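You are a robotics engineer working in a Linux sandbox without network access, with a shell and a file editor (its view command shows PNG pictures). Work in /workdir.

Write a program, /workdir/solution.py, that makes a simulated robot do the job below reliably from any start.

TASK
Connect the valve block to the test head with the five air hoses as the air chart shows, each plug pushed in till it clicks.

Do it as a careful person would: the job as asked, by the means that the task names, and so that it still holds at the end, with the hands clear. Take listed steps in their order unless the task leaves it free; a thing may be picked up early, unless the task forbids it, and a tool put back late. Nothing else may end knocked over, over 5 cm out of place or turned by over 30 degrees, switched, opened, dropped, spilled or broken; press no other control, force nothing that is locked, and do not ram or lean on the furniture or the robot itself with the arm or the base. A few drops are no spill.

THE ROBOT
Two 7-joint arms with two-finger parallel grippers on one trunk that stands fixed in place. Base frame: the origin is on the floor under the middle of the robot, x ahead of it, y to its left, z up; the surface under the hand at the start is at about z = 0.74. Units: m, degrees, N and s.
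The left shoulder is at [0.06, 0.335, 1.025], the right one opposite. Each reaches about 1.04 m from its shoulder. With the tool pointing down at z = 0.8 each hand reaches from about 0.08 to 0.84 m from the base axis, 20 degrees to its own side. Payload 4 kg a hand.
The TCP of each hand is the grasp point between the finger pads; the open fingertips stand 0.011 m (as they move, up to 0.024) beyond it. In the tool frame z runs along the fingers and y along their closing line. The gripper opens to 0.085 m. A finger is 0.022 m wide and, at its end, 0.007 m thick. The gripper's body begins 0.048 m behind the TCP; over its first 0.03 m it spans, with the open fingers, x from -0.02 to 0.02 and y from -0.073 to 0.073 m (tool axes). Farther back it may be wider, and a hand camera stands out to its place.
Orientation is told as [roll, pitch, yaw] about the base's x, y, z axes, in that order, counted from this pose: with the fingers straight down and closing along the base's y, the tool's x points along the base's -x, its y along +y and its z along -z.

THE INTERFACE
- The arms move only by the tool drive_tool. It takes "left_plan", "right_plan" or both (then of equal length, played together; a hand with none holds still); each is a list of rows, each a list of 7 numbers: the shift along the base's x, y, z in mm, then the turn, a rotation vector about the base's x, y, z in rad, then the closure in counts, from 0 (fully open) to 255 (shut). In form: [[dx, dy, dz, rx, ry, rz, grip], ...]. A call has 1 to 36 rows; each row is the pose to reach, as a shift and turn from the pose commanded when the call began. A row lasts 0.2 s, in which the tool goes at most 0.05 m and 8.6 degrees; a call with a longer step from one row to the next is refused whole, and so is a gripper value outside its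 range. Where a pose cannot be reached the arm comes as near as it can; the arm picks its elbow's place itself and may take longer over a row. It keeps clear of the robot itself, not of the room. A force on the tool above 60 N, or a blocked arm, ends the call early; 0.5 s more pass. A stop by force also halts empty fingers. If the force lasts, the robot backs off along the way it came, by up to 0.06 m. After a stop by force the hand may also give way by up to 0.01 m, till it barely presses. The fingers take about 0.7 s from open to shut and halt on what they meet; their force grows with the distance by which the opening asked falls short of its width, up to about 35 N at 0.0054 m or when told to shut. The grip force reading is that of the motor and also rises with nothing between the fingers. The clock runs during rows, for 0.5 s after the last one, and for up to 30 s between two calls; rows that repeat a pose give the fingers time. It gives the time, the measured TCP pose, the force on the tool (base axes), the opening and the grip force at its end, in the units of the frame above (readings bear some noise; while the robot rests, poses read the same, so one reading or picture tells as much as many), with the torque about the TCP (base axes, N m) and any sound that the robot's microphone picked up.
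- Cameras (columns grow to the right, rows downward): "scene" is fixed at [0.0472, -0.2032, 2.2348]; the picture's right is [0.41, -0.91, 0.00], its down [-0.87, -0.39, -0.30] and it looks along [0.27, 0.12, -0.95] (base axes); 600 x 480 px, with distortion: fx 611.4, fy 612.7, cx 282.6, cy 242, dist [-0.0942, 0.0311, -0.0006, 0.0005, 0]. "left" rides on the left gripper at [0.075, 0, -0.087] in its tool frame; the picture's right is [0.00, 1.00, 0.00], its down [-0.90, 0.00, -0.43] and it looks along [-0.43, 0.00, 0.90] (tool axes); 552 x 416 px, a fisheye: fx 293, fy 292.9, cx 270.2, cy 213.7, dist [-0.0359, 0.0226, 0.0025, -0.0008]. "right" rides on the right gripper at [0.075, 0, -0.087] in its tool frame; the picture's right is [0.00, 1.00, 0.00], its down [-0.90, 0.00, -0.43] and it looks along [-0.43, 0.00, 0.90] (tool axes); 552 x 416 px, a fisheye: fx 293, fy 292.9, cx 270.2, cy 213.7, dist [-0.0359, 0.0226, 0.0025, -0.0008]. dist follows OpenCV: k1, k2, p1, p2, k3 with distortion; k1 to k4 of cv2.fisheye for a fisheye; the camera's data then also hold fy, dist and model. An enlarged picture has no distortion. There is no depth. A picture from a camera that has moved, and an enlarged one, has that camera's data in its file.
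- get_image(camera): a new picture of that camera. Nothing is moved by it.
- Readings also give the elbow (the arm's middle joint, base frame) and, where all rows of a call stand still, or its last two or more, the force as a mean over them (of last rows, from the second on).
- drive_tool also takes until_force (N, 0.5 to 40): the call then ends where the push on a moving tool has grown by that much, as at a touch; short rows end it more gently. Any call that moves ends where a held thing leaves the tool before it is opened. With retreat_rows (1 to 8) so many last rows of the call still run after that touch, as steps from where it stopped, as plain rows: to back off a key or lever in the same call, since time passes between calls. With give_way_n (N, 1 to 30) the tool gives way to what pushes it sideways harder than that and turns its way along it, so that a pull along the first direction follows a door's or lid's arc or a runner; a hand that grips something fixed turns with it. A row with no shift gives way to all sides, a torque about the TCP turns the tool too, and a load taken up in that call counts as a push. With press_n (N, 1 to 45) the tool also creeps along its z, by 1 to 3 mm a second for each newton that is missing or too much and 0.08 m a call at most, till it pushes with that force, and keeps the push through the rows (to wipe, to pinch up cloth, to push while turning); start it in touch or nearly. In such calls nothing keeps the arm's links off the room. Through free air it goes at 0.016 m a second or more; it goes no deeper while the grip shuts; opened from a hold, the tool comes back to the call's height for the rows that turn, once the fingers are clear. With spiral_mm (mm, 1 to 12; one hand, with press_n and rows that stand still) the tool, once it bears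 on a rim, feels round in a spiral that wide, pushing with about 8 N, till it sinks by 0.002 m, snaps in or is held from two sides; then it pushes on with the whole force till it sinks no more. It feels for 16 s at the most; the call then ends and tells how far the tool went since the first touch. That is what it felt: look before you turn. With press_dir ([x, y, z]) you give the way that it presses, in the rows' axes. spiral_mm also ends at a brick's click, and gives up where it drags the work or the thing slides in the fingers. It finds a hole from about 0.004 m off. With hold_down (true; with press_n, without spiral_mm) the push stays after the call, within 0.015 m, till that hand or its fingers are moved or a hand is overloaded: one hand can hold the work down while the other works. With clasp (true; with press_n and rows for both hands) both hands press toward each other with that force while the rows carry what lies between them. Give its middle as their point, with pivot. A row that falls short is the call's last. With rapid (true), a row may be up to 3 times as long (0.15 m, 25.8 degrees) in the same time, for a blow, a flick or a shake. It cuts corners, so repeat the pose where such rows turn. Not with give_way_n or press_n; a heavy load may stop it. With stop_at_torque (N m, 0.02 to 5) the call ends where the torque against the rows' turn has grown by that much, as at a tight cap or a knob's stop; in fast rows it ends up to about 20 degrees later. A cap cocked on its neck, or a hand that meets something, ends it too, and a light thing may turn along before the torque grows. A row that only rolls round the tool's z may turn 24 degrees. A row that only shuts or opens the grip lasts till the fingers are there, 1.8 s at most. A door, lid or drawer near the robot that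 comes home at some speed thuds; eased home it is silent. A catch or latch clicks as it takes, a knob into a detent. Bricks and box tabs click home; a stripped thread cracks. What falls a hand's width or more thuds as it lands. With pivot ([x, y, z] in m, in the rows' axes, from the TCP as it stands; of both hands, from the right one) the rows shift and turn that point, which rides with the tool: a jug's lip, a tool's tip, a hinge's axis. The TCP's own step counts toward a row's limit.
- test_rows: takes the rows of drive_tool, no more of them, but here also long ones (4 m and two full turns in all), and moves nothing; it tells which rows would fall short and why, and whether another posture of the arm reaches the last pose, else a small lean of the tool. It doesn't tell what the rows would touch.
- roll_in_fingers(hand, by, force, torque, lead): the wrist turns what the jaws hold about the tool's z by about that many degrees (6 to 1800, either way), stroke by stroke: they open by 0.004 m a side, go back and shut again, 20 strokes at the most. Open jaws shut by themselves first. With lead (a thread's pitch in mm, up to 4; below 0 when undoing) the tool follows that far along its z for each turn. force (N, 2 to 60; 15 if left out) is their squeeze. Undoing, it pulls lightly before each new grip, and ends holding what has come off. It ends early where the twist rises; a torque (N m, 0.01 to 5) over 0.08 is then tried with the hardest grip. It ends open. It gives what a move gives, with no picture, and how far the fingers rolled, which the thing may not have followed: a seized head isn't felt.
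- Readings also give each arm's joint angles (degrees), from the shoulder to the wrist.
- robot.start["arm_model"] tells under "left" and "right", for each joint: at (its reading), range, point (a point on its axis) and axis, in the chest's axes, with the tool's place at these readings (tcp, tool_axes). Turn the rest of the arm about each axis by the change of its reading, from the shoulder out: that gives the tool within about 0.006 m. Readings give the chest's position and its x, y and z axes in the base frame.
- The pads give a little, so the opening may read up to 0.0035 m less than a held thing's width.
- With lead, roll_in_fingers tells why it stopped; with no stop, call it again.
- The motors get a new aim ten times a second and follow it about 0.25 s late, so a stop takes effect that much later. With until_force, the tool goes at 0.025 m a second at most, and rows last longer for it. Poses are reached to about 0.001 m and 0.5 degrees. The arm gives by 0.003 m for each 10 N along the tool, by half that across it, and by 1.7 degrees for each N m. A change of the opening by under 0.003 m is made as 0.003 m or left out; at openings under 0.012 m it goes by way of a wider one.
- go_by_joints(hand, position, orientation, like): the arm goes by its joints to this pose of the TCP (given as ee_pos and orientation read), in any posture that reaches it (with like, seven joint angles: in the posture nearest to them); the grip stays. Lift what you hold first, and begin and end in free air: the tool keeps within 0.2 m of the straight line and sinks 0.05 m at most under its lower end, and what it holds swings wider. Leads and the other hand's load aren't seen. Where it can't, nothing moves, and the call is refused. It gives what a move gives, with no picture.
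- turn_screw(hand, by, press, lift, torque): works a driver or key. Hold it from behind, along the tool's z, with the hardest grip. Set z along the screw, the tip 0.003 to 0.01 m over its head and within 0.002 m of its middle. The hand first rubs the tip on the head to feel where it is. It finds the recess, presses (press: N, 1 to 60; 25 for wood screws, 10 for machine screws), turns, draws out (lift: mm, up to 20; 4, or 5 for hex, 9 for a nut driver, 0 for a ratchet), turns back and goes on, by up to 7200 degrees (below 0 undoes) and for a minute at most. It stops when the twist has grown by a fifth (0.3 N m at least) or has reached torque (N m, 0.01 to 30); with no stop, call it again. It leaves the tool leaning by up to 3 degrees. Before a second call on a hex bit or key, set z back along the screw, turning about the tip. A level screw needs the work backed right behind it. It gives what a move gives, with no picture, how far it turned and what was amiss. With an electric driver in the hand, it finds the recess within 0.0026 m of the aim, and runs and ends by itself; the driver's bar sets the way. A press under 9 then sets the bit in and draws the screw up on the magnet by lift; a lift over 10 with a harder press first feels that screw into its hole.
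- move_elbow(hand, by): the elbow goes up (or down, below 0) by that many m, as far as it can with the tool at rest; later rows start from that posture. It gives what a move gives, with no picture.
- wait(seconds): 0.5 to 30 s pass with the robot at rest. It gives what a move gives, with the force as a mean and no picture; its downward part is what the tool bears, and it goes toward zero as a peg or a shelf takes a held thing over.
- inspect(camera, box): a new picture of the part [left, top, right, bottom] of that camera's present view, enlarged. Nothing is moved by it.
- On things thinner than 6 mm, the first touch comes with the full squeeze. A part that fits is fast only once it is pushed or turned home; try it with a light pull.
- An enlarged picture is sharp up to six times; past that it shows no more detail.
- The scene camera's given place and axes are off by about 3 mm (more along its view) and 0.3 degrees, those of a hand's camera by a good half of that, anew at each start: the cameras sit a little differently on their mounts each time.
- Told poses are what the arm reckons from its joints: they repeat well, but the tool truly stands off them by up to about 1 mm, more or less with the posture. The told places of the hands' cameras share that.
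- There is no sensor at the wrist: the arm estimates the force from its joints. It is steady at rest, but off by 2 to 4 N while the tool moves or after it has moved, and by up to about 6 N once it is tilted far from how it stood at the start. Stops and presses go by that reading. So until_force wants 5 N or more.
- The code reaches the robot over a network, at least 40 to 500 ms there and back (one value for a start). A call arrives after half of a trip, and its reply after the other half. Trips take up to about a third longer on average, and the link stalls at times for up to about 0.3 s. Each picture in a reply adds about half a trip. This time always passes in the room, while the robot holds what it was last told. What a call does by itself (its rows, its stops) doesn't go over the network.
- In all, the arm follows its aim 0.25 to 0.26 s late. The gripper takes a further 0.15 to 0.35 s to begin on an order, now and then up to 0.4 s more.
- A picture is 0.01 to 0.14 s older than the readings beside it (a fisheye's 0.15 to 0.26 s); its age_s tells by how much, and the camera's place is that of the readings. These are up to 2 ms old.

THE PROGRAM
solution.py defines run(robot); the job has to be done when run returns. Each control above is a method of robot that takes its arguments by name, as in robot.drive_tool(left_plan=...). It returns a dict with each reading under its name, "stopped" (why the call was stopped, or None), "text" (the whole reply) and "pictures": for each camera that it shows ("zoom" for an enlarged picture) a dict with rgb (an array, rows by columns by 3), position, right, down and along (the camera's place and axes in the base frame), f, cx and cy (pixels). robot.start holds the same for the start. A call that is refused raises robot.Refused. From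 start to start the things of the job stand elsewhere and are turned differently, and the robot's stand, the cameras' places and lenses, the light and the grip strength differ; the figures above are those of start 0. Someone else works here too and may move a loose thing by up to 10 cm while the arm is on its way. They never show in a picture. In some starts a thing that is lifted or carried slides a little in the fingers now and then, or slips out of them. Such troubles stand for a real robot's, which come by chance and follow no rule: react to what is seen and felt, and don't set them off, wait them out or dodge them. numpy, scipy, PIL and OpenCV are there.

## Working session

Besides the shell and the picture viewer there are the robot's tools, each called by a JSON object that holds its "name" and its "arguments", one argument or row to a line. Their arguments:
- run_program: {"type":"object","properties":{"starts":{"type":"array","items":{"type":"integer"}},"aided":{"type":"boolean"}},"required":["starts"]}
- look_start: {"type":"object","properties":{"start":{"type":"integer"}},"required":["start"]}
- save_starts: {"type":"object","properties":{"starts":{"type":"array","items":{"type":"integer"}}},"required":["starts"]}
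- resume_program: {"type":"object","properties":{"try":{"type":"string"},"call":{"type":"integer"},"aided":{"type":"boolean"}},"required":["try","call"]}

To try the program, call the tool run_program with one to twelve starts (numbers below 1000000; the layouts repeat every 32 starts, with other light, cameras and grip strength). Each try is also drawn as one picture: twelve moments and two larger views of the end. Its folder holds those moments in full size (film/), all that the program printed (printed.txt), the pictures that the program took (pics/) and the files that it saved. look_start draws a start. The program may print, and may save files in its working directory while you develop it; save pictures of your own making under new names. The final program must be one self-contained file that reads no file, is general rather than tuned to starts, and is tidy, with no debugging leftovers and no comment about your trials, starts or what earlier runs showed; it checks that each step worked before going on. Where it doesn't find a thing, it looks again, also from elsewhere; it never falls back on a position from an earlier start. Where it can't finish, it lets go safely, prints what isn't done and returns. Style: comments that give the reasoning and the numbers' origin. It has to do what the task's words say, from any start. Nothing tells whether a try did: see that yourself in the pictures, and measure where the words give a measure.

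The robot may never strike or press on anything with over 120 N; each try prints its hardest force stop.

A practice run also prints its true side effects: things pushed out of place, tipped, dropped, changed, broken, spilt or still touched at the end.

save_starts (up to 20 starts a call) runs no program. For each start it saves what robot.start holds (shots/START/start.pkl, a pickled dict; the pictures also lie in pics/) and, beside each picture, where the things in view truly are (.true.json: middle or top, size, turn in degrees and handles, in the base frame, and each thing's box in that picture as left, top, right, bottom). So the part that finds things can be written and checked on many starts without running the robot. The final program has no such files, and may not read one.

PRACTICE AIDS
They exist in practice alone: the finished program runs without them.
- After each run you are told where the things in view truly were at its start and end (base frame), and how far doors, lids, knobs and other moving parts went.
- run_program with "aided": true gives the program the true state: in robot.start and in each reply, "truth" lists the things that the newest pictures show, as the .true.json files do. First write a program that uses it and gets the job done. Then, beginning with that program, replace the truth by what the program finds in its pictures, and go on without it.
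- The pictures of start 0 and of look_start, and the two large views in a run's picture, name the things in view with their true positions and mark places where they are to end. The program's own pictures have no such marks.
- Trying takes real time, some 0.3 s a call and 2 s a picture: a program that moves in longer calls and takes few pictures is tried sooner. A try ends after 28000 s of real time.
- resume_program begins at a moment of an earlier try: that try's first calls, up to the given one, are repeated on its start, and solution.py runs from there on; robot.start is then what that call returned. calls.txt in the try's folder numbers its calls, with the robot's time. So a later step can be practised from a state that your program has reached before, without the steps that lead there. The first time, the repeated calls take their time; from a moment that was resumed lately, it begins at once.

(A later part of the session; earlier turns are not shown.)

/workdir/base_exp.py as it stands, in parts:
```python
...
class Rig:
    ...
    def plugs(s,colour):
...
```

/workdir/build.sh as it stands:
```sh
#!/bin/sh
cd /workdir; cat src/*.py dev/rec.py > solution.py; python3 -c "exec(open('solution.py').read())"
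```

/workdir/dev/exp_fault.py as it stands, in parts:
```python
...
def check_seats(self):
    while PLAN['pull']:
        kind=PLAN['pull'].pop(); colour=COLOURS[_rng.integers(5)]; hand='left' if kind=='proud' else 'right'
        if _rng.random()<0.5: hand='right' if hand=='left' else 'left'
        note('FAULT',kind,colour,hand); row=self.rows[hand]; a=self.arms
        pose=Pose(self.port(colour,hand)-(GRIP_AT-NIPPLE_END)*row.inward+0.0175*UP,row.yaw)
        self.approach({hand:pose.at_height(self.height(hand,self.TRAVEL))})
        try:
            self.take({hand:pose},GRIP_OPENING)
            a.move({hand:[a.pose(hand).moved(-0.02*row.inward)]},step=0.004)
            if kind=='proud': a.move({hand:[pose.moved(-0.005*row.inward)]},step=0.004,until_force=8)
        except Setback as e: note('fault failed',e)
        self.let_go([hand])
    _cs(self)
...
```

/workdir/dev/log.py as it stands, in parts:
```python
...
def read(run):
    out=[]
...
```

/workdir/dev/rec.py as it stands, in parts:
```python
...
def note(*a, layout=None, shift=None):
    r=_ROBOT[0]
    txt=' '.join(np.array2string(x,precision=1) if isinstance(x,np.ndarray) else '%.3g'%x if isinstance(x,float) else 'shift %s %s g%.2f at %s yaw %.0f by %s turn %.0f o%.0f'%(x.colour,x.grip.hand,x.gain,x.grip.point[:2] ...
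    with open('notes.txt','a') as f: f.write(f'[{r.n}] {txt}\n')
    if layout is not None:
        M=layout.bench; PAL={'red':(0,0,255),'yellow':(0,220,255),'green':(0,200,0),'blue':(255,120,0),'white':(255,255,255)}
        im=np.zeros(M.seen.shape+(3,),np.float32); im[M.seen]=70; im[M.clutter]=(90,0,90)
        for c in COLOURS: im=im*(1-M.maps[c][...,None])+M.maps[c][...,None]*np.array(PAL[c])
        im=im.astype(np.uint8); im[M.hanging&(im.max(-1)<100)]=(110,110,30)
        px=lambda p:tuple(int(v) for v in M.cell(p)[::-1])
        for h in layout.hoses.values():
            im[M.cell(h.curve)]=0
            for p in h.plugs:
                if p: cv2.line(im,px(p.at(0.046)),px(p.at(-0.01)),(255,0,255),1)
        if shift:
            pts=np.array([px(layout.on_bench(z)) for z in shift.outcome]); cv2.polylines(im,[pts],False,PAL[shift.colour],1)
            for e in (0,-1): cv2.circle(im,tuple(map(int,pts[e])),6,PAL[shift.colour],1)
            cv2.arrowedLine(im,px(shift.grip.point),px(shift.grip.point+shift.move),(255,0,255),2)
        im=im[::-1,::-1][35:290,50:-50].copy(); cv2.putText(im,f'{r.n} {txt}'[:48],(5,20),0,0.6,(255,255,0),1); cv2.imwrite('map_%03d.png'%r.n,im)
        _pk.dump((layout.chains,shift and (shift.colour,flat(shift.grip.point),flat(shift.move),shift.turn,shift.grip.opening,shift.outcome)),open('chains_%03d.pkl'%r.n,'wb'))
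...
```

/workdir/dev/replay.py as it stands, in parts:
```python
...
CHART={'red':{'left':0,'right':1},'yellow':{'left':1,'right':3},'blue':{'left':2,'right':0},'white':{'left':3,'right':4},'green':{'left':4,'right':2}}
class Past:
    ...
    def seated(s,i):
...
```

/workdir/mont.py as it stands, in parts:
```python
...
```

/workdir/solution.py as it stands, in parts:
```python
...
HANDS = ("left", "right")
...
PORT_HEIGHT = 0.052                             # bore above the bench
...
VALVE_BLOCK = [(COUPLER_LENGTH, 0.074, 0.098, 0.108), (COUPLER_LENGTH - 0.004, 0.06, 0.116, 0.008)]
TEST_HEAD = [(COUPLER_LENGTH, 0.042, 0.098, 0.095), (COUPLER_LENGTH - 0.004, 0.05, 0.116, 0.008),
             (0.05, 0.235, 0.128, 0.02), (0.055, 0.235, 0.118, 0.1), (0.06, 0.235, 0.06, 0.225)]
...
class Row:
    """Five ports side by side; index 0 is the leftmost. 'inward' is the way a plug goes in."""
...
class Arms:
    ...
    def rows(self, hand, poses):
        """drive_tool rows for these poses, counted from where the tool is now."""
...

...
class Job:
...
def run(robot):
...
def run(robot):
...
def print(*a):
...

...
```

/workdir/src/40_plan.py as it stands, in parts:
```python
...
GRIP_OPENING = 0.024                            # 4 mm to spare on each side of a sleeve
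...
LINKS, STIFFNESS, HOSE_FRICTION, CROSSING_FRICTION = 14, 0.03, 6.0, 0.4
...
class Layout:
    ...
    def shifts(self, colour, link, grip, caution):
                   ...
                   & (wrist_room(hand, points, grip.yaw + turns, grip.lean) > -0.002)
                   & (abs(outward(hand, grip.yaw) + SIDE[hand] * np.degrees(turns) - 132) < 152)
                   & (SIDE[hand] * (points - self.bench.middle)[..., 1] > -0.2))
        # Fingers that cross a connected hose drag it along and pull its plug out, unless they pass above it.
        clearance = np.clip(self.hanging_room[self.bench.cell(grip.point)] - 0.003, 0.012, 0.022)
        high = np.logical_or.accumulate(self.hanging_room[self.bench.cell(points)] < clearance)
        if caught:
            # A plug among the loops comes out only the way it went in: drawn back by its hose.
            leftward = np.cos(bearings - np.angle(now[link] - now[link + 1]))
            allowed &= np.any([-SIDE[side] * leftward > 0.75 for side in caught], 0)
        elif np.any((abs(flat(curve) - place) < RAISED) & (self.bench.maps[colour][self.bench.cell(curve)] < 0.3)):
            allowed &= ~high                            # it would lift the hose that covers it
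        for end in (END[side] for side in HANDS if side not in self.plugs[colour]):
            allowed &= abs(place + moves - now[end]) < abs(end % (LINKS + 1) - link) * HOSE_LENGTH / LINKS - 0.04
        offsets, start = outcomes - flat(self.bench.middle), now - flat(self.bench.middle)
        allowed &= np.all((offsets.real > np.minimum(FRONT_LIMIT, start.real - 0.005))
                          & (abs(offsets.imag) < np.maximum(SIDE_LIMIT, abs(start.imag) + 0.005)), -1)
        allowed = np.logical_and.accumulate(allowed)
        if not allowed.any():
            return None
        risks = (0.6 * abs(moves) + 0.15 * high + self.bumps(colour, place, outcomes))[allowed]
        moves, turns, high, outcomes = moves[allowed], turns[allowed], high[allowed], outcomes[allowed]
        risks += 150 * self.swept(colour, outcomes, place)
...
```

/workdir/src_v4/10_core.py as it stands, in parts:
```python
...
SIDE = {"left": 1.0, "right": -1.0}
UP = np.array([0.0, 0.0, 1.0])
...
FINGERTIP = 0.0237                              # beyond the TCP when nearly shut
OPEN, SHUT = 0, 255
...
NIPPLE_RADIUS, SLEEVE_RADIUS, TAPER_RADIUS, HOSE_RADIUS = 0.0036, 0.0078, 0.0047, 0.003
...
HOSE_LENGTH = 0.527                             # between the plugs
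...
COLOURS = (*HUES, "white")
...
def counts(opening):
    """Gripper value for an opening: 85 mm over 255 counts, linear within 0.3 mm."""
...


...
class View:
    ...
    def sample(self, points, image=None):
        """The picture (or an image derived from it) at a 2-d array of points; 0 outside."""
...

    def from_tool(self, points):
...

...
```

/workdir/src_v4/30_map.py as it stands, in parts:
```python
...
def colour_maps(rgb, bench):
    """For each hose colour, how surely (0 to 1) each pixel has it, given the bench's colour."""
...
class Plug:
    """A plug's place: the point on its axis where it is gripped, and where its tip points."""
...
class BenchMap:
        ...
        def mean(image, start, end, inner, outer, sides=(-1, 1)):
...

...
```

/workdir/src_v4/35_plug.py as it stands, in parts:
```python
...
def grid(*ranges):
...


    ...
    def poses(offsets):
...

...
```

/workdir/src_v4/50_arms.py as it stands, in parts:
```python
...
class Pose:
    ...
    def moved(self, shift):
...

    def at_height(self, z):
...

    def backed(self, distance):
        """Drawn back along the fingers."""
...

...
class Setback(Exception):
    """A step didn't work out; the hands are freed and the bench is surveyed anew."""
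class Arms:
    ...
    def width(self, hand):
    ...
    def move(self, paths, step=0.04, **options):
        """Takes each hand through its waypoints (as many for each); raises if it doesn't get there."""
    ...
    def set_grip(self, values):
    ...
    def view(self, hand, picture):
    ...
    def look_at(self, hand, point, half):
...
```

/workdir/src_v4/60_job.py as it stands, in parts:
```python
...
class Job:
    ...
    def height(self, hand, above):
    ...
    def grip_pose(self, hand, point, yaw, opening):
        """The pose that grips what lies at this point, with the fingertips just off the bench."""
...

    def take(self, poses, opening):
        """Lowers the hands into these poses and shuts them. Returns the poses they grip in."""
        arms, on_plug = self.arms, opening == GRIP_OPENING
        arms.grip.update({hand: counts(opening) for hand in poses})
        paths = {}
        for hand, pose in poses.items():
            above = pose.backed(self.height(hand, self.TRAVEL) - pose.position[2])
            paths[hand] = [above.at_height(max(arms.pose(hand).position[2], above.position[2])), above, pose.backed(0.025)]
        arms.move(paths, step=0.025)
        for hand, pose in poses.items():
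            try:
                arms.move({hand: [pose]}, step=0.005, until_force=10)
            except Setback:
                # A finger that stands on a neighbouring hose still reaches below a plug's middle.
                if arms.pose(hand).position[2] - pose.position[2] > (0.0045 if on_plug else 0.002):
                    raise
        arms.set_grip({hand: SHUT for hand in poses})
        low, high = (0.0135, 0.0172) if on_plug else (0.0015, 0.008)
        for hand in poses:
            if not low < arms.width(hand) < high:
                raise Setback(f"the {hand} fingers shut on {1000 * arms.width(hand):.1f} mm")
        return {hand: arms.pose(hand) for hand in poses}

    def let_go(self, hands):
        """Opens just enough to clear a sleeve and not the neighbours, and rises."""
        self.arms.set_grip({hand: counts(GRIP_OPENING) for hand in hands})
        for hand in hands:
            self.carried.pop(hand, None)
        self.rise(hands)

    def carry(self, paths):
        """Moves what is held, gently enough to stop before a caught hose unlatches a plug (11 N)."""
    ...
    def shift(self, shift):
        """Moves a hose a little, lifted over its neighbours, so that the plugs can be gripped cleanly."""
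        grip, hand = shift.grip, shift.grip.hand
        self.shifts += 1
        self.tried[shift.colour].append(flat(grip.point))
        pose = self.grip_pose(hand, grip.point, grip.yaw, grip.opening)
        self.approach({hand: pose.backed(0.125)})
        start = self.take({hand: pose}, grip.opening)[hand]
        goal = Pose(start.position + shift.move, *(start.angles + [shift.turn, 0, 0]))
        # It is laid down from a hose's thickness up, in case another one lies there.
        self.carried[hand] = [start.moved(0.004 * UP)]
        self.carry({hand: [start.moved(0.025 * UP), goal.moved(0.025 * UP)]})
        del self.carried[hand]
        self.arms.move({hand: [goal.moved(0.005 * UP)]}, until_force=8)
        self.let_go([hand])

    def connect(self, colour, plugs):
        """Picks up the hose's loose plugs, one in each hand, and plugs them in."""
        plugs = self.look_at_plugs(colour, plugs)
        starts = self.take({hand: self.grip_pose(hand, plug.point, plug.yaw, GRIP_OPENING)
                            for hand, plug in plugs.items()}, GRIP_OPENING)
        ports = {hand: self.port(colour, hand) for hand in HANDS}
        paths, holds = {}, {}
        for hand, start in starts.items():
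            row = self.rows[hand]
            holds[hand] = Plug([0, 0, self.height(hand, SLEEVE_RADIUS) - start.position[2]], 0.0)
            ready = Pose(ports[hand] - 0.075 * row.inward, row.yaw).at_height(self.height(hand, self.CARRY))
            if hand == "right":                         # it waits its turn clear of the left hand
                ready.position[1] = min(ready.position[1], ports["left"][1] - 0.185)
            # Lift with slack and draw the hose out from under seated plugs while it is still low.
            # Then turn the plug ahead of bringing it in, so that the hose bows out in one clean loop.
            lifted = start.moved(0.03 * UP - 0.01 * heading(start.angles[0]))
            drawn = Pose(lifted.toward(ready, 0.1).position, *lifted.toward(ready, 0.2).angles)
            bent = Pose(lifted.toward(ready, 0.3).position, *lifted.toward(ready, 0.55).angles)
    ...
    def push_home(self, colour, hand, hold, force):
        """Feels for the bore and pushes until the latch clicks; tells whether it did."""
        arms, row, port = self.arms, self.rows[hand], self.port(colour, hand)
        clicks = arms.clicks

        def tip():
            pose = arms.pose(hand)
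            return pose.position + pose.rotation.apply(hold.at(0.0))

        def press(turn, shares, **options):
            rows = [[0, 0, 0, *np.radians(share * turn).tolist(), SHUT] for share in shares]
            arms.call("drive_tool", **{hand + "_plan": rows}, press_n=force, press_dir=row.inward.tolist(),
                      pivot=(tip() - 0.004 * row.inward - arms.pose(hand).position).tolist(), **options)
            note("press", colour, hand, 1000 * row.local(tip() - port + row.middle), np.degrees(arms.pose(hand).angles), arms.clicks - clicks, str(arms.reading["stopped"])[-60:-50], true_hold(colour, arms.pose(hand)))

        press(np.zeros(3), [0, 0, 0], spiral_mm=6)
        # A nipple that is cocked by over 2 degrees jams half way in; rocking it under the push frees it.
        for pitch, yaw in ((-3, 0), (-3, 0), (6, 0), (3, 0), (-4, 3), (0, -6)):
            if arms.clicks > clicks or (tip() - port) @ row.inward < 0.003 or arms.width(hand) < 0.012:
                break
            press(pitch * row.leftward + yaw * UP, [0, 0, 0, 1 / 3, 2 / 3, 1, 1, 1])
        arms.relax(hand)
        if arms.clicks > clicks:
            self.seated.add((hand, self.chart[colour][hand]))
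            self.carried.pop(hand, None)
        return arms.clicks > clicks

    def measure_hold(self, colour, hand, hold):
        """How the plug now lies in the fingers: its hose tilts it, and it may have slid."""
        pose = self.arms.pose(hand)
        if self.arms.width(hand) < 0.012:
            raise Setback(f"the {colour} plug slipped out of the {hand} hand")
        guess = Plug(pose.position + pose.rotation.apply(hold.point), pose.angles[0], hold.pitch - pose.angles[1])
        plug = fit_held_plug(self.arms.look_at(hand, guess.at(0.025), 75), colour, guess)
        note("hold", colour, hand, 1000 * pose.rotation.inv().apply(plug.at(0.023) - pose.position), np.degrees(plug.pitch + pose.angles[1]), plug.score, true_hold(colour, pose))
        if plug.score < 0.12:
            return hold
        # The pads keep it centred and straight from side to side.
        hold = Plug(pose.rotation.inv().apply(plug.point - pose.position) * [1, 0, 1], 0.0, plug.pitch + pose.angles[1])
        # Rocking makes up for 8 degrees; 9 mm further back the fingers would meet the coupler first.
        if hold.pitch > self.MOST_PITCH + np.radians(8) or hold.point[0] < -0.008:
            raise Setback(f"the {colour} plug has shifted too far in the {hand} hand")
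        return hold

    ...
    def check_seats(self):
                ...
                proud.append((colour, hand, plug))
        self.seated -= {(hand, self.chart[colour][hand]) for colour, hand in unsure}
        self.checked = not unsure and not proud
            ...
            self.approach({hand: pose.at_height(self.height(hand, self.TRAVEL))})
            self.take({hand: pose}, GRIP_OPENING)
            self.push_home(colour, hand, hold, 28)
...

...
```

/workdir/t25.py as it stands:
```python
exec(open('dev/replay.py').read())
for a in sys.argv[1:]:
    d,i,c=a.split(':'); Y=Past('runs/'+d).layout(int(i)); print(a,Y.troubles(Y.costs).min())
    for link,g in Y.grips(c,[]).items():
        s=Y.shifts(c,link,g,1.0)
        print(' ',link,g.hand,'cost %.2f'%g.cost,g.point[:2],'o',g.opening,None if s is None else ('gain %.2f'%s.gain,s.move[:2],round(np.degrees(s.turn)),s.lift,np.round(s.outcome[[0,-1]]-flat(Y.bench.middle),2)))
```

```bash
cd /workdir; python - <<'E'
p='src/40_plan.py'; s=open(p).read()
s=s.replace('''            leftward = np.cos(bearings - np.angle(now[link] - now[link + 1]))
            allowed &= np.any([-SIDE[side] * leftward > 0.75 for side in caught], 0)
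''','''            behind = {"left": now[max(link - 2, 0)], "right": now[min(link + 3, LINKS)]}
            allowed &= np.any([np.cos(bearings - np.angle(place - behind[side])) > 0.75 for side in caught], 0)
''')
s=s.replace('''            allowed &= abs(place + moves - now[end]) < abs(end % (LINKS + 1) - link) * HOSE_LENGTH / LINKS - 0.04
''','''            tether = abs(end % (LINKS + 1) - link) * HOSE_LENGTH / LINKS
            allowed &= abs(place + moves - now[end]) < max(tether - 0.04, abs(place - now[end]))
''')
open(p,'w').write(s)

p='src/60_job.py'; s=open(p).read()
a=s.index('    def take(self, poses, opening):'); b=s.index('    def let_go(')
s=s[:a]+'''    def take(self, colour, poses, opening):
        """Lowers the hands into these poses and shuts them. Returns the poses they grip in."""
        arms, on_plug = self.arms, opening == GRIP_OPENING
        arms.grip.update({hand: counts(opening) for hand in poses})
        paths, in_a_heap = {}, []
        for hand, pose in poses.items():
            above = pose.backed(self.height(hand, self.TRAVEL) - pose.position[2])
            paths[hand] = [above.at_height(max(arms.pose(hand).position[2], above.position[2])), above, pose.backed(0.025)]
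        arms.move(paths, step=0.025)
        for hand, pose in poses.items():
            try:
                arms.move({hand: [pose]}, step=0.005, until_force=10)
            except Setback:
                # Fingers that stand on one or two other hoses still reach what lies on top of those.
                short = arms.pose(hand).position[2] - pose.position[2]
                if short > 0.015:
                    raise
                if short > 0.002:
                    in_a_heap.append(hand)
                    arms.move({hand: [arms.pose(hand).moved(0.001 * UP)]})
        arms.set_grip({hand: SHUT for hand in poses})
        low, high = (0.0135, 0.0172) if on_plug else (0.0015, 0.008)
        for hand in poses:
            if not low < arms.width(hand) < high:
                raise Setback(f"the {hand} fingers shut on {1000 * arms.width(hand):.1f} mm")
        for hand in in_a_heap:
            if not on_plug and held_colour(arms.look_at(hand, arms.pose(hand).position - 0.015 * UP, 75)) != colour:
                raise Setback(f"the {hand} fingers shut on another hose than the {colour} one")
        return {hand: arms.pose(hand) for hand in poses}

'''+s[b:]
s=s.replace("start = self.take({hand: pose}, grip.opening)[hand]","start = self.take(shift.colour, {hand: pose}, grip.opening)[hand]")
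s=s.replace('''        self.carry({hand: [start.moved(0.025 * UP), goal.moved(0.025 * UP)]})
        del self.carried[hand]
        self.arms.move({hand: [goal.moved(0.005 * UP)]}, until_force=8)
''','''        self.carry({hand: [start.moved(shift.lift * UP), goal.moved(shift.lift * UP)]})
        del self.carried[hand]
        self.arms.move({hand: [goal.moved(0.005 * UP)]}, until_force=8)
''')
s=s.replace('''        starts = self.take({hand: self.grip_pose(hand, plug.point, plug.yaw, GRIP_OPENING)
                            for hand, plug in plugs.items()}, GRIP_OPENING)''','''        starts = self.take(colour, {hand: self.grip_pose(hand, plug.point, plug.yaw, GRIP_OPENING)
                                    for hand, plug in plugs.items()}, GRIP_OPENING)''')
s=s.replace("            self.take({hand: pose}, GRIP_OPENING)","            self.take(colour, {hand: pose}, GRIP_OPENING)")
s=s.replace('''            holds[hand] = Plug([0, 0, self.height(hand, SLEEVE_RADIUS) - start.position[2]], 0.0)''','''            holds[hand] = Plug([0, 0, max(self.height(hand, SLEEVE_RADIUS) - start.position[2], -0.019)], 0.0)''')
s=s.replace('''        if plug.score < 0.12:
            return hold
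''','''        if plug.score < 0.12:                           # usually 0.3 to 0.5
            # Most likely it hangs far askew. Should it never show, every third attempt goes by feel.
            if self.attempts[colour] % 3:
                raise Setback(f"the {colour} plug doesn't show where the {hand} hand should hold it")
            return hold
''')
s=s.replace('''            if arms.clicks > clicks or (tip() - port) @ row.inward < 0.003 or arms.width(hand) < 0.012:''','''            if arms.clicks > clicks or not 0.003 < (tip() - port) @ row.inward < 0.018 or arms.width(hand) < 0.012:''')
open(p,'w').write(s)

p='src/35_plug.py'; s=open(p).read()
s+='''

def held_colour(view):
    """The colour of the hose that comes out from between the pads on the camera's side."""
    rgb = cv2.GaussianBlur(view.rgb, (0, 0), 1.2) / view.balance
    maps = colour_maps(rgb, np.median(rgb[:len(rgb) // 6], (0, 1)))
    line = view.from_tool(grid(np.linspace(0.0, 0.016, 17), [0.0], [FINGERTIP - HOSE_RADIUS - 0.002]))
    return max(COLOURS, key=lambda colour: view.sample(line[None], maps[colour]).mean())
'''
open(p,'w').write(s)
p='dev/exp_fault.py'; s=open(p).read()
s=s.replace("self.take({hand:pose},GRIP_OPENING)","self.take(colour,{hand:pose},GRIP_OPENING)")
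open(p,'w').write(s)
p='dev/rec.py'; s=open(p).read()
s=s.replace("""turn %.0f o%.0f'%(""","""turn %.0f o%.0f lift %.0f cost %.2f'%(""").replace("1000*x.grip.opening) if","1000*x.grip.opening,1000*x.lift,x.grip.cost) if")
open(p,'w').write(s)
E
python t25.py 021_start37:168:red 021_start36:188:red | cut -c1-170; grep -h " hold " runs/01[89]*/notes.txt runs/020*/notes.txt | sed 's/.*\] \([^ ]*\) \(0\.[0-9]*\) \[.*/\2/' | sort -n | head -12 | tr '\n' ' '; sed -n 160,172p runs/021_start37/calls.txt; cat dev/log.py
```

```text
021_start37:168:red 1.882
  13 right cost 0.91 [ 0.443 -0.214] o 0.024 ('gain -0.44', array([-0.039, -0.007]), -8, 0.025, array([-0.02+0.2j , -0.13-0.17j]))
  3 left cost 0.00 [0.371 0.116] o 0.017 ('gain 0.82', array([0.16 , 0.151]), 0, 0.025, array([-0.02+0.2j, -0.24-0.j ]))
  4 left cost 0.00 [0.359 0.108] o 0.017 ('gain 0.63', array([0.134, 0.174]), -44, 0.025, array([-0.02+0.2j , -0.22+0.04j]))
  5 left cost 1.12 [0.33 0.08] o 0.017 ('gain -0.48', array([0.103, 0.147]), 36, 0.025, array([-0.02+0.2j , -0.21-0.04j]))
  6 left cost 1.50 [0.317 0.044] o 0.017 ('gain -0.97', array([-0.005,  0.019]), -4, 0.025, array([-0.02+0.2j , -0.1 -0.15j]))
  7 right cost 1.12 [ 0.308 -0.004] o 0.017 ('gain -0.75', array([-0.005,  0.019]), 0, 0.065, array([-0.02+0.2j , -0.1 -0.15j]))
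  8 right cost 1.73 [ 0.31  -0.028] o 0.017 ('gain -1.41', array([0.  , 0.02]), 4, 0.025, array([-0.02+0.2j , -0.1 -0.15j]))
  9 right cost 1.35 [ 0.343 -0.091] o 0.017 ('gain -0.97', array([-0.015,  0.013]), 4, 0.065, array([-0.02+0.2j , -0.1 -0.15j]))
  10 right cost 1.88 [ 0.347 -0.097] o 0.017 ('gain -0.84', array([-0.015,  0.159]), 32, 0.065, array([-0.02+0.2j , -0.14-0.01j]))
  11 right cost 1.65 [ 0.375 -0.133] o 0.017 ('gain -0.01', array([-0.121,  0.105]), -32, 0.065, array([-0.02+0.2j , -0.26-0.08j]))
  12 right cost 2.10 [ 0.392 -0.156] o 0.017 ('gain -0.44', array([-0.115,  0.034]), -24, 0.065, array([-0.02+0.2j , -0.23-0.15j]))
021_start36:188:red 1.8939999999999997
  3 left cost 0.00 [0.47  0.061] o 0.017 ('gain 1.79', array([0.09 , 0.156]), 36, 0.025, array([-0.02+0.2j , -0.26-0.27j]))
  4 left cost 0.00 [0.458 0.053] o 0.017 ('gain 0.65', array([0.128, 0.179]), -44, 0.025, array([-0.02+0.2j , -0.23+0.04j]))
  5 left cost 1.43 [0.435 0.03 ] o 0.017 ('gain -0.79', array([0.091, 0.2  ]), -44, 0.025, array([-0.02+0.2j , -0.22+0.03j]))
  6 left cost 1.50 [ 0.419 -0.006] o 0.017 ('gain -0.94', array([0.005, 0.22 ]), -44, 0.065, array([-0.02+0.2j , -0.23+0.04j]))
  7 right cost 1.50 [ 0.407 -0.066] o 0.017 ('gain -1.31', array([0.041, 0.155]), 32, 0.065, array([-0.02+0.2j , -0.19-0.06j]))
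  8 right cost 1.88 [ 0.408 -0.084] o 0.017 ('gain -1.66', array([-0.039,  0.155]), 0, 0.065, array([-0.02+0.2j , -0.19-0.05j]))
  9 right cost 2.17 [ 0.435 -0.15 ] o 0.017 ('gain -1.71', array([0.004, 0.2  ]), 40, 0.065, array([-0.02+0.2j, -0.16-0.j ]))
  10 right cost 1.88 [ 0.458 -0.18 ] o 0.017 ('gain -1.11', array([-0.03 ,  0.177]), 36, 0.065, array([-0.02+0.2j , -0.15-0.01j]))
  11 right cost 1.95 [ 0.463 -0.186] o 0.017 ('gain -0.90', array([-0.019,  0.159]), 32, 0.065, array([-0.02+0.2j , -0.13-0.01j]))
  12 right cost 2.17 [ 0.491 -0.217] o 0.017 ('gain -0.50', array([-0.119,  0.012]), -24, 0.065, array([-0.02+0.2j , -0.22-0.17j]))
[100] hold red left [  0.    0.  -19.5] [ 10.7  -0.5 -18.4] tilt 6 yaw 91.0 [101] hold green left [  0.    0.  -17.9] [ 11.3  -0.3 -16.6] tilt 0 yaw 92.0 [102] hold white right [  0.    0.  -16.8] [ 11.4  -0.4 -15.4] tilt 1 yaw -90.0 [104] hold yellow left [  0.    0.  -16.9] [ 10.1  -0.4 -18.1] tilt 2 yaw 90.0 [105] hold green left [  0.    0.  -20.2] [ 11.5   0.2 -20.1] tilt 2 yaw 90.0 [107] hold red right [  0.    0.  -18.2] [ 15.1  -0.8 -16.9] tilt 2 yaw 90.0 [108] hold green right [  0.    0.  -17.7] [ 10.7   0.5 -16.8] tilt 4 yaw 81.0 [108] hold white left [  0.    0.  -18.7] [ 13.   -0.1 -17.3] tilt -1 yaw 91.0 [111] hold blue left [  0.    0.  -21.2] [ 12.3  -0.4 -18.5] tilt 9 yaw 90.0 [111] hold yellow right [  0.    0.  -18.1] [ 10.2  -0.3 -17.2] tilt 1 yaw 90.0 [112] hold blue left [  0.    0.  -17.9] [ 10.7   0.3 -16.4] tilt 0 yaw 91.0 [112] hold green right [  0.    0.  -20.4] [ 10.8   0.5 -18.1] tilt 8 yaw 90.0 160 355.4 s drive_tool
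161 356.8 s drive_tool
162 358.4 s wait
163 360.1 s drive_tool
164 361.7 s drive_tool
165 362.9 s drive_tool
166 365.0 s drive_tool
167 365.1 s get_image
168 365.3 s get_image
169 369.5 s drive_tool
170 371.6 s drive_tool
171 373.6 s drive_tool
172 375.4 s drive_tool
import pickle, cv2, numpy as np, glob
def read(run):
    out=[]
    with open(run+'/log.pkl','rb') as f:
        while True:
            try: out.append(pickle.load(f))
            except EOFError: break
    return out
def decode(rep):
    rep=dict(rep)
    if rep.get('pictures'):
        rep['pictures']={k:{**p,'rgb':cv2.imdecode(p['rgb'],-1)} for k,p in rep['pictures'].items()}
    return rep
def source():
    return ''.join(open(f).read() for f in sorted(glob.glob('/workdir/src/*.py')))
```

```bash
cd /workdir; cat > dev/resume.py <<'E'
# usage: python dev/resume.py RUN:CALL ... ; builds solution.py that takes up the job state of those runs
exec(open('/workdir/dev/replay.py').read())
import subprocess
S={}
for a in sys.argv[1:]:
    if ':' not in a: continue
    d,i=a.split(':'); P=Past('runs/'+d); j=P.job; i=int(i)
    t=[l[2]['time'] for l in P.L[:i+1] if 'time' in l[2]][-1]
    S[a]=dict(pos=P.L[i][2]['left_ee_pos'],t=t,mount={h:j.arms.mount[h].tolist() for h in HANDS},bal={h:j.arms.balance[h].tolist() for h in HANDS},
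      off={h:j.arms.offset[h].tolist() for h in HANDS},rows={h:(w.middle.tolist(),float(w.yaw)) for h,w in j.rows.items()},seated=sorted(P.seated(i)))
subprocess.run('./build.sh',shell=True)
extra=''.join(open(a).read() for a in sys.argv[1:] if ':' not in a)
open('solution.py','a').write('''
_S=%r
_init=Job.__init__
def __init__(self,robot):
    robot.start=dict(robot.start); robot.start['pictures']={h:robot.get_image(camera=h)['pictures'][h] for h in HANDS}
    _init(self,robot)
    s=min(_S.values(),key=lambda s:abs(s['t']-robot.start['time'])+1000*np.abs(np.subtract(s['pos'],robot.start['left_ee_pos'])).sum())
    a=self.arms
    for h in HANDS: a.mount[h],a.balance[h],a.offset[h]=np.array(s['mount'][h]),np.array(s['bal'][h]),np.array(s['off'][h])
    self.rows={h:Row(np.array(m),y) for h,(m,y) in s['rows'].items()}; self.rows['left'].boxes=VALVE_BLOCK; self.rows['right'].boxes=TEST_HEAD
    self.middle=np.mean([r.middle for r in self.rows.values()],0); self.floor={h:r.middle[2]-PORT_HEIGHT for h,r in self.rows.items()}
    self.chart=%r; self.seated=set(map(tuple,s['seated']))
    _pk.dump((a.mount,a.balance,{h:(w.middle,w.yaw) for h,w in self.rows.items()}),open('setup.pkl','wb'))
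Job.__init__=__init__
Job.MAX_ROUNDS=14
'''%(S,CHART)+extra)
print({k:v['seated'] for k,v in S.items()})
E
python dev/resume.py 021_start37:166 021_start36:122 021_start36:186 021_start34:197 021_start34:310; sed -n '122,126p;186,189p' runs/021_start36/calls.txt; sed -n '196,200p;309,312p' runs/021_start34/calls.txt; cat runs/020*/notes.txt | grep " hold " | awk '{for(i=1;i<=NF;i++) if ($i ~ /^0\.[0-9][0-9][0-9][0-9][0-9]+$/) print $i}' | sort -n | head -8 | tr '\n' ' '
```

```text
{'021_start37:166': [('left', 0), ('left', 1), ('left', 2), ('left', 3), ('left', 4), ('right', 0), ('right', 2), ('right', 3), ('right', 4)], '021_start36:122': [('left', 0), ('left', 1), ('left', 2), ('left', 4), ('right', 0), ('right', 2), ('right', 3)], '021_start36:186': [('left', 0), ('left', 1), ('left', 2), ('left', 3), ('left', 4), ('right', 0), ('right', 2), ('right', 3), ('right', 4)], '021_start34:197': [('left', 0), ('left', 1), ('left', 4), ('right', 1), ('right', 2), ('right', 3)], '021_start34:310': [('left', 0), ('left', 1), ('left', 2), ('left', 4), ('right', 0), ('right', 1), ('right', 2), ('right', 3)]}
122 239.4 s drive_tool
123 239.4 s get_image
124 239.5 s get_image
125 243.8 s drive_tool
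126 245.9 s drive_tool
186 369.8 s drive_tool
187 369.9 s get_image
188 370.0 s get_image
189 373.9 s drive_tool
196 385.7 s drive_tool
197 388.6 s drive_tool
198 388.7 s get_image
199 388.8 s get_image
200 395.3 s drive_tool
309 614.6 s drive_tool
310 616.7 s drive_tool
311 616.8 s get_image
312 616.9 s get_image
0.3070741 0.32796755 0.340302 0.3408634 0.342433 0.34822336 0.35595766 0.35713154 
```

{"name": "resume_program", "arguments": {
  "try": "runs/021_start37",
  "call": 166,
  "aided": true
}}

```text
start 37: the program ran to its end; ended at 622 s after 161 calls; force stops 0; side effects: none; picture: runs/022_start37/film.png
truly, at the start (base frame, m): blue air hose middle [0.275, 0.024, 0.744]; blue hose plug middle [0.298, 0.308, 0.748], turned 175.0 degrees; blue hose plug middle [0.251, -0.26, 0.748], turned -5.0 degrees; red air hose middle [0.345, -0.128, 0.744]; red hose plug middle [0.3, 0.154, 0.748], turned -171.0 degrees; red hose plug middle [0.39, -0.409, 0.748], turned 9.0 degrees; green air hose middle [0.429, 0.02, 0.745]; green hose plug middle [0.378, 0.3, 0.748], turned -171.0 degrees; green hose plug middle [0.474, -0.261, 0.748], turned 5.0 degrees; yellow air hose middle [0.445, 0.006, 0.746]; yellow hose plug middle [0.475, 0.288, 0.748], turned 180.0 degrees; yellow hose plug middle [0.387, -0.273, 0.748], turned -13.0 degrees; white air hose middle [0.435, -0.103, 0.745]; white hose plug middle [0.386, 0.17, 0.749], turned -154.0 degrees; white hose plug middle [0.426, -0.385, 0.748], turned 1.0 degrees; air chart middle [0.698, 0.331, 0.873], turned -76.0 degrees
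truly, at the end (base frame, m): blue air hose middle [0.378, -0.014, 0.767]; blue hose plug middle [0.52, 0.08, 0.792], turned 90.0 degrees; blue hose plug middle [0.52, -0.108, 0.792], turned 90.0 degrees; red air hose middle [0.304, 0.214, 0.748]; red hose plug middle [0.519, 0.153, 0.792], turned 89.0 degrees; red hose plug middle [0.161, 0.216, 0.551], turned -37.0 degrees; green air hose middle [0.393, -0.051, 0.767]; green hose plug middle [0.52, 0.009, 0.792], turned 89.0 degrees; green hose plug middle [0.52, -0.18, 0.792], turned 90.0 degrees; yellow air hose middle [0.396, -0.048, 0.768]; yellow hose plug middle [0.52, 0.116, 0.792], turned 90.0 degrees; yellow hose plug middle [0.52, -0.216, 0.792], turned 90.0 degrees; white air hose middle [0.394, -0.107, 0.768]; white hose plug middle [0.52, 0.044, 0.792], turned 90.0 degrees; white hose plug middle [0.52, -0.252, 0.792], turned 91.0 degrees; air chart middle [0.698, 0.331, 0.873], turned -76.0 degrees
Trying again: stopped in row 13 (left hand): the force on the tool changed by as much as was asked; the commanded pose now lies on the row's line, as far along as the tool got
Trying again: the left fingers shut on 0.0 mm
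Trying again: none of the loose hoses can be gripped
Trying again: none of the loose hoses can be gripped
Trying again: none of the loose hoses can be gripped
Trying again: the left fingers shut on 0.0 mm
Trying again: none of the loose hoses can be gripped
Trying again: none of the loose hoses can be gripped
Trying again: none of the loose hoses can be gripped
Trying again: none of the loose hoses can be gripped
Trying again: none of the loose hoses can be gripped
Trying again: none of the loose hoses can be gripped
Trying again: none of the loose hoses can be gripped
Not done: the red hose's right plug
cpu 51.8
```

{"name": "resume_program", "arguments": {
  "try": "runs/021_start36",
  "call": 122,
  "aided": true
}}

```text
start 36: the program ran to its end; ended at 587 s after 197 calls; force stops 0; side effects: none; picture: runs/023_start36/film.png
truly, at the start (base frame, m): blue air hose middle [0.372, 0.007, 0.744]; blue hose plug middle [0.375, 0.291, 0.748], turned -179.0 degrees; blue hose plug middle [0.329, -0.272, 0.748], turned -20.0 degrees; red air hose middle [0.396, -0.111, 0.744]; red hose plug middle [0.403, 0.174, 0.748], turned 178.0 degrees; red hose plug middle [0.388, -0.396, 0.748], turned -2.0 degrees; green air hose middle [0.559, -0.012, 0.744]; green hose plug middle [0.546, 0.272, 0.748], turned -177.0 degrees; green hose plug middle [0.572, -0.297, 0.748], turned 3.0 degrees; yellow air hose middle [0.621, -0.151, 0.744]; yellow hose plug middle [0.608, 0.134, 0.748], turned -177.0 degrees; yellow hose plug middle [0.634, -0.435, 0.748], turned 3.0 degrees; white air hose middle [0.455, 0.019, 0.744]; white hose plug middle [0.473, 0.304, 0.748], turned 176.0 degrees; white hose plug middle [0.437, -0.265, 0.748], turned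 -4.0 degrees
truly, at the end (base frame, m): blue air hose middle [0.476, -0.064, 0.766]; blue hose plug middle [0.62, 0.03, 0.792], turned 90.0 degrees; blue hose plug middle [0.619, -0.157, 0.792], turned 88.0 degrees; red air hose middle [0.406, 0.052, 0.75]; red hose plug middle [0.619, 0.102, 0.792], turned 90.0 degrees; red hose plug middle [0.267, -0.041, 0.574], turned 16.0 degrees; green air hose middle [0.483, -0.124, 0.766]; green hose plug middle [0.62, -0.042, 0.792], turned 89.0 degrees; green hose plug middle [0.62, -0.23, 0.792], turned 90.0 degrees; yellow air hose middle [0.497, -0.101, 0.765]; yellow hose plug middle [0.62, 0.066, 0.792], turned 90.0 degrees; yellow hose plug middle [0.62, -0.266, 0.792], turned 90.0 degrees; white air hose middle [0.489, -0.152, 0.772]; white hose plug middle [0.62, -0.006, 0.792], turned 90.0 degrees; white hose plug middle [0.62, -0.302, 0.791], turned 90.0 degrees; air chart middle [0.823, 0.208, 0.873], turned -72.0 degrees
Trying again: stopped in row 14 (left hand): the force on the tool changed by as much as was asked; the commanded pose now lies on the row's line, as far along as the tool got
Trying again: stopped in row 8 (right hand): the force on the tool changed by as much as was asked; the commanded pose now lies on the row's line, as far along as the tool got
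Trying again: stopped in row 6 (right hand): the force on the tool changed by as much as was asked; the commanded pose now lies on the row's line, as far along as the tool got
Trying again: none of the loose hoses can be gripped
Trying again: none of the loose hoses can be gripped
Trying again: none of the loose hoses can be gripped
Trying again: none of the loose hoses can be gripped
Trying again: none of the loose hoses can be gripped
Not done: the red hose's right plug
cpu 36.7
```

{"name": "resume_program", "arguments": {
  "try": "runs/021_start34",
  "call": 197,
  "aided": true
}}

```text
start 34: the program ran to its end; ended at 774 s after 191 calls; force stops 0; side effects: none; picture: runs/024_start34/film.png
truly, at the start (base frame, m): blue air hose middle [0.365, -0.106, 0.744]; blue hose plug middle [0.365, 0.179, 0.748], turned 180.0 degrees; blue hose plug middle [0.364, -0.391, 0.748], turned 0.0 degrees; red air hose middle [0.515, -0.025, 0.744]; red hose plug middle [0.516, 0.26, 0.748], turned -177.0 degrees; red hose plug middle [0.516, -0.31, 0.748], turned 0.0 degrees; green air hose middle [0.455, -0.172, 0.744]; green hose plug middle [0.458, 0.113, 0.748], turned 179.0 degrees; green hose plug middle [0.453, -0.457, 0.748], turned -1.0 degrees; yellow air hose middle [0.55, -0.104, 0.745]; yellow hose plug middle [0.484, 0.172, 0.748], turned -158.0 degrees; yellow hose plug middle [0.596, -0.385, 0.748], turned 9.0 degrees; white air hose middle [0.606, -0.171, 0.744]; white hose plug middle [0.576, 0.112, 0.748], turned -174.0 degrees; white hose plug middle [0.636, -0.455, 0.748], turned 6.0 degrees
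truly, at the end (base frame, m): blue air hose middle [0.479, -0.067, 0.77]; blue hose plug middle [0.62, 0.03, 0.792], turned 90.0 degrees; blue hose plug middle [0.619, -0.158, 0.792], turned 91.0 degrees; red air hose middle [0.491, -0.05, 0.768]; red hose plug middle [0.62, 0.102, 0.792], turned 91.0 degrees; red hose plug middle [0.62, -0.194, 0.792], turned 90.0 degrees; green air hose middle [0.479, -0.137, 0.764]; green hose plug middle [0.62, -0.042, 0.792], turned 90.0 degrees; green hose plug middle [0.619, -0.23, 0.792], turned 91.0 degrees; yellow air hose middle [0.497, -0.1, 0.764]; yellow hose plug middle [0.62, 0.066, 0.792], turned 91.0 degrees; yellow hose plug middle [0.62, -0.266, 0.792], turned 90.0 degrees; white air hose middle [0.489, -0.152, 0.774]; white hose plug middle [0.62, -0.006, 0.792], turned -90.0 degrees; white hose plug middle [0.62, -0.302, 0.792], turned -88.0 degrees; air chart middle [0.844, 0.229, 0.873], turned -85.0 degrees
Trying again: the white plug no longer lies where it was seen
Trying again: stopped in row 5 (left hand): the force on the tool changed by as much as was asked; the commanded pose now lies on the row's line, as far along as the tool got
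Trying again: the white plug no longer lies where it was seen
Trying again: stopped in row 11 (left hand): the force on the tool changed by as much as was asked; the commanded pose now lies on the row's line, as far along as the tool got
Trying again: the white plug didn't click in
Trying again: the white plug doesn't show where the right hand should hold it
All five hoses are connected as the chart shows.
cpu 18.6
```

```bash
cd /workdir; for r in 022_start37 023_start36 024_start34; do echo == $r; grep -v " seat " runs/$r/notes.txt | cut -c1-135 | head -24; done; python mont.py view/a.png 3 0.8 $(ls runs/022_start37/map_*.png | head -3) $(ls runs/023_start36/map_*.png | head -9) $(ls runs/024_start34/map_*.png | head -9)
```

```text
== 022_start37
[5] round None 1.88 shift red left g1.75 at [0.371 0.115] yaw 28 by [0.16 0.15] turn 44 o17 lift 25 cost 0.00
[10] PRINT Trying again: stopped in row 13 (left hand): the force on the tool changed by as much as was asked; the commanded pose now l
[17] round None 1.85 shift red left g1.48 at [0.347 0.128] yaw 58 by [0.116 0.187] turn -44 o17 lift 25 cost 0.10
[32] unwind left [-75.3, 29.5, -109.1, 110.3, 28.3, 81.3, 138.8]
[37] round None 1 shift red left g0.78 at [0.386 0.227] yaw 174 by [ 0.06  -0.007] turn -12 o17 lift 25 cost 0.20
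[42] PRINT Trying again: the left fingers shut on 0.0 mm
[54] round None 1 None
[54] PRINT Trying again: none of the loose hoses can be gripped
[64] round None 1 None
[64] PRINT Trying again: none of the loose hoses can be gripped
[74] round None 1 None
[74] PRINT Trying again: none of the loose hoses can be gripped
[84] round None 1 shift red left g0.68 at [0.329 0.237] yaw 18 by [0.051 0.032] turn -12 o17 lift 25 cost 0.30
[88] PRINT Trying again: the left fingers shut on 0.0 mm
[99] round None 1 None
[99] PRINT Trying again: none of the loose hoses can be gripped
[109] round None 1 None
[109] PRINT Trying again: none of the loose hoses can be gripped
[119] round None 1 None
[119] PRINT Trying again: none of the loose hoses can be gripped
[129] round None 1 None
[129] PRINT Trying again: none of the loose hoses can be gripped
[139] round None 1 None
[139] PRINT Trying again: none of the loose hoses can be gripped
== 023_start36
[5] round white 1.97 shift red left g1.62 at [0.47  0.064] yaw 30 by [0.156 0.155] turn 0 o17 lift 25 cost 0.00
[10] PRINT Trying again: stopped in row 14 (left hand): the force on the tool changed by as much as was asked; the commanded pose now l
[17] round white 1.76 shift red right g1.32 at [ 0.39  -0.039] yaw -96 by [-0.018  0.119] turn -24 o17 lift 65 cost 0.12
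[22] PRINT Trying again: stopped in row 8 (right hand): the force on the tool changed by as much as was asked; the commanded pose now l
[29] round white 1.74 shift red right g0.50 at [0.402 0.027] yaw -116 by [0.04  0.045] turn 12 o17 lift 25 cost 0.20
[40] round white 1.71 shift red right g0.21 at [ 0.463 -0.174] yaw 300 by [ 0.   -0.08] turn 16 o24 lift 65 cost 1.30
[50] hold white left [ 10.1   0.4 -17.4] 0.375 0.42924342 [  9.4   0.2 -16.6] tilt 0 yaw 90.0
[52] press white left [13.5 -0.3 -0.2] [-0.2  1.  -0.1] 1 d from two [  9.9  -0.2 -17.1] tilt 1 yaw 90.0
[57] hold white right [ 13.6  -0.  -18.6] -0.375 0.16584362 [ 11.3  -0.7 -16.5] tilt 3 yaw 90.0
[59] press white right [11.9  0.3 -3.1] [0.2 0.7 0.1] 0 d from two [ 10.8  -0.9 -16.3] tilt 4 yaw 90.0
[60] press white right [12.5  0.4 -3.1] [ 0.5 -0.5 -0.2] 0  [ 11.3  -0.8 -15.7] tilt 5 yaw 90.0
[61] press white right [13.5  0.4 -1.7] [ 0.5 -3.9  0. ] 0  [ 10.3  -0.9 -16.5] tilt 2 yaw 90.0
[62] press white right [17.5  0.3 -3.6] [ 0.4  1.6 -0.1] 1  [ 10.2  -0.8 -16.2] tilt 4 yaw 90.0
[69] round None 1.86 shift red right g1.02 at [ 0.389 -0.069] yaw -70 by [-0.041  0.113] turn -24 o17 lift 65 cost 0.43
[76] PRINT Trying again: stopped in row 6 (right hand): the force on the tool changed by as much as was asked; the commanded pose now l
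[83] round None 1.64 shift red right g0.87 at [ 0.38  -0.048] yaw -88 by [-0.029  0.096] turn -20 o17 lift 65 cost 0.60
[102] round None 1 shift red right g-0.51 at [0.312 0.028] yaw 341 by [ 0.019 -0.006] turn -4 o17 lift 25 cost 0.50
[119] round None 1 None
[119] PRINT Trying again: none of the loose hoses can be gripped
[129] round None 1 shift red right g-0.81 at [0.315 0.025] yaw 356 by [ 0.01  -0.017] turn -4 o17 lift 25 cost 0.80
[146] round None 1 None
[146] PRINT Trying again: none of the loose hoses can be gripped
[156] round None 1 shift red right g-1.10 at [0.32  0.011] yaw -168 by [ 0.015 -0.014] turn -4 o17 lift 25 cost 1.10
[175] round None 1 None
== 024_start34
[5] round white 0.15 None
[7] PRINT Trying again: the white plug no longer lies where it was seen
[11] round blue 0.15 None
[21] hold blue left [ 10.7  -0.2 -17.8] 0.562 0.4452072 [  9.7   0.1 -16.1] tilt 0 yaw 91.0
[23] press blue left [14.1 -0.3 -0.9] [-0.6  1.2 -0. ] 1 d from two [ 10.3  -0.3 -16.8] tilt 0 yaw 90.0
[28] hold blue right [ 12.4   0.2 -18. ] 0.562 0.4056332 [ 11.    0.2 -16.5] tilt 0 yaw 90.0
[30] press blue right [14.5  0.  -0.9] [ 0.2  1.2 -0.1] 1 d from two [ 11.5  -0.2 -16.8] tilt 0 yaw 90.0
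[35] round None 2.02 shift white right g1.05 at [ 0.569 -0.316] yaw -67 by [-0.012 -0.099] turn 0 o17 lift 25 cost 0.00
[46] round white 0.891 shift white left g0.45 at [ 0.488 -0.002] yaw 39 by [-0.099 -0.016] turn 20 o17 lift 65 cost 0.23
[49] PRINT Trying again: stopped in row 5 (left hand): the force on the tool changed by as much as was asked; the commanded pose now li
[54] round white 0.885 shift white left g-0.04 at [ 0.471 -0.082] yaw 102 by [ 0.017 -0.078] turn -16 o17 lift 65 cost 0.20
[56] PRINT Trying again: the white plug no longer lies where it was seen
[63] round None 2.03 shift white left g1.06 at [ 0.475 -0.094] yaw 102 by [ 0.037 -0.176] turn -36 o17 lift 65 cost 0.20
[68] PRINT Trying again: stopped in row 11 (left hand): the force on the tool changed by as much as was asked; the commanded pose now l
[75] round white 0 None
[85] hold white left [ 11.8  -0.2 -11.3] 0.938 0.08924418 [11.7 -0.3 -8.4] tilt 6 yaw -91.0
[87] press white left [12.2  0.2  3.3] [-0.2  1.2  0.1] 0 d from two [10.8  0.3 -8.3] tilt 6 yaw -90.0
[88] press white left [12.8 -0.7  3.7] [-0.4 -0.5  0.6] 0  [10.5  0.3 -8. ] tilt 7 yaw -90.0
[89] press white left [13.  -1.   4.2] [-0.7 -3.6  0.8] 0  [10.8  0.5 -8.3] tilt 6 yaw -91.0
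[90] press white left [12.5 -1.5  3. ] [-0.5  2.3  0.6] 0  [11.3  0.  -8.4] tilt 6 yaw -90.0
[91] press white left [12.1 -1.9  2.2] [-0.4  5.5  0.8] 0  [11.   0.6 -7.8] tilt 7 yaw -90.0
[92] press white left [12.1 -2.6  1.6] [2.1 2.  0.6] 0  [10.7  0.1 -7.9] tilt 6 yaw -88.0
[93] press white left [12.2 -4.2  1.6] [-3.5  1.8  0. ] 0  [10.6  0.4 -7.8] tilt 7 yaw -93.0
[97] hold white left [ 11.3   0.  -10.1] 3.19 0.10708589 [10.4 -0.1 -8.2] tilt 6 yaw -90.0
```

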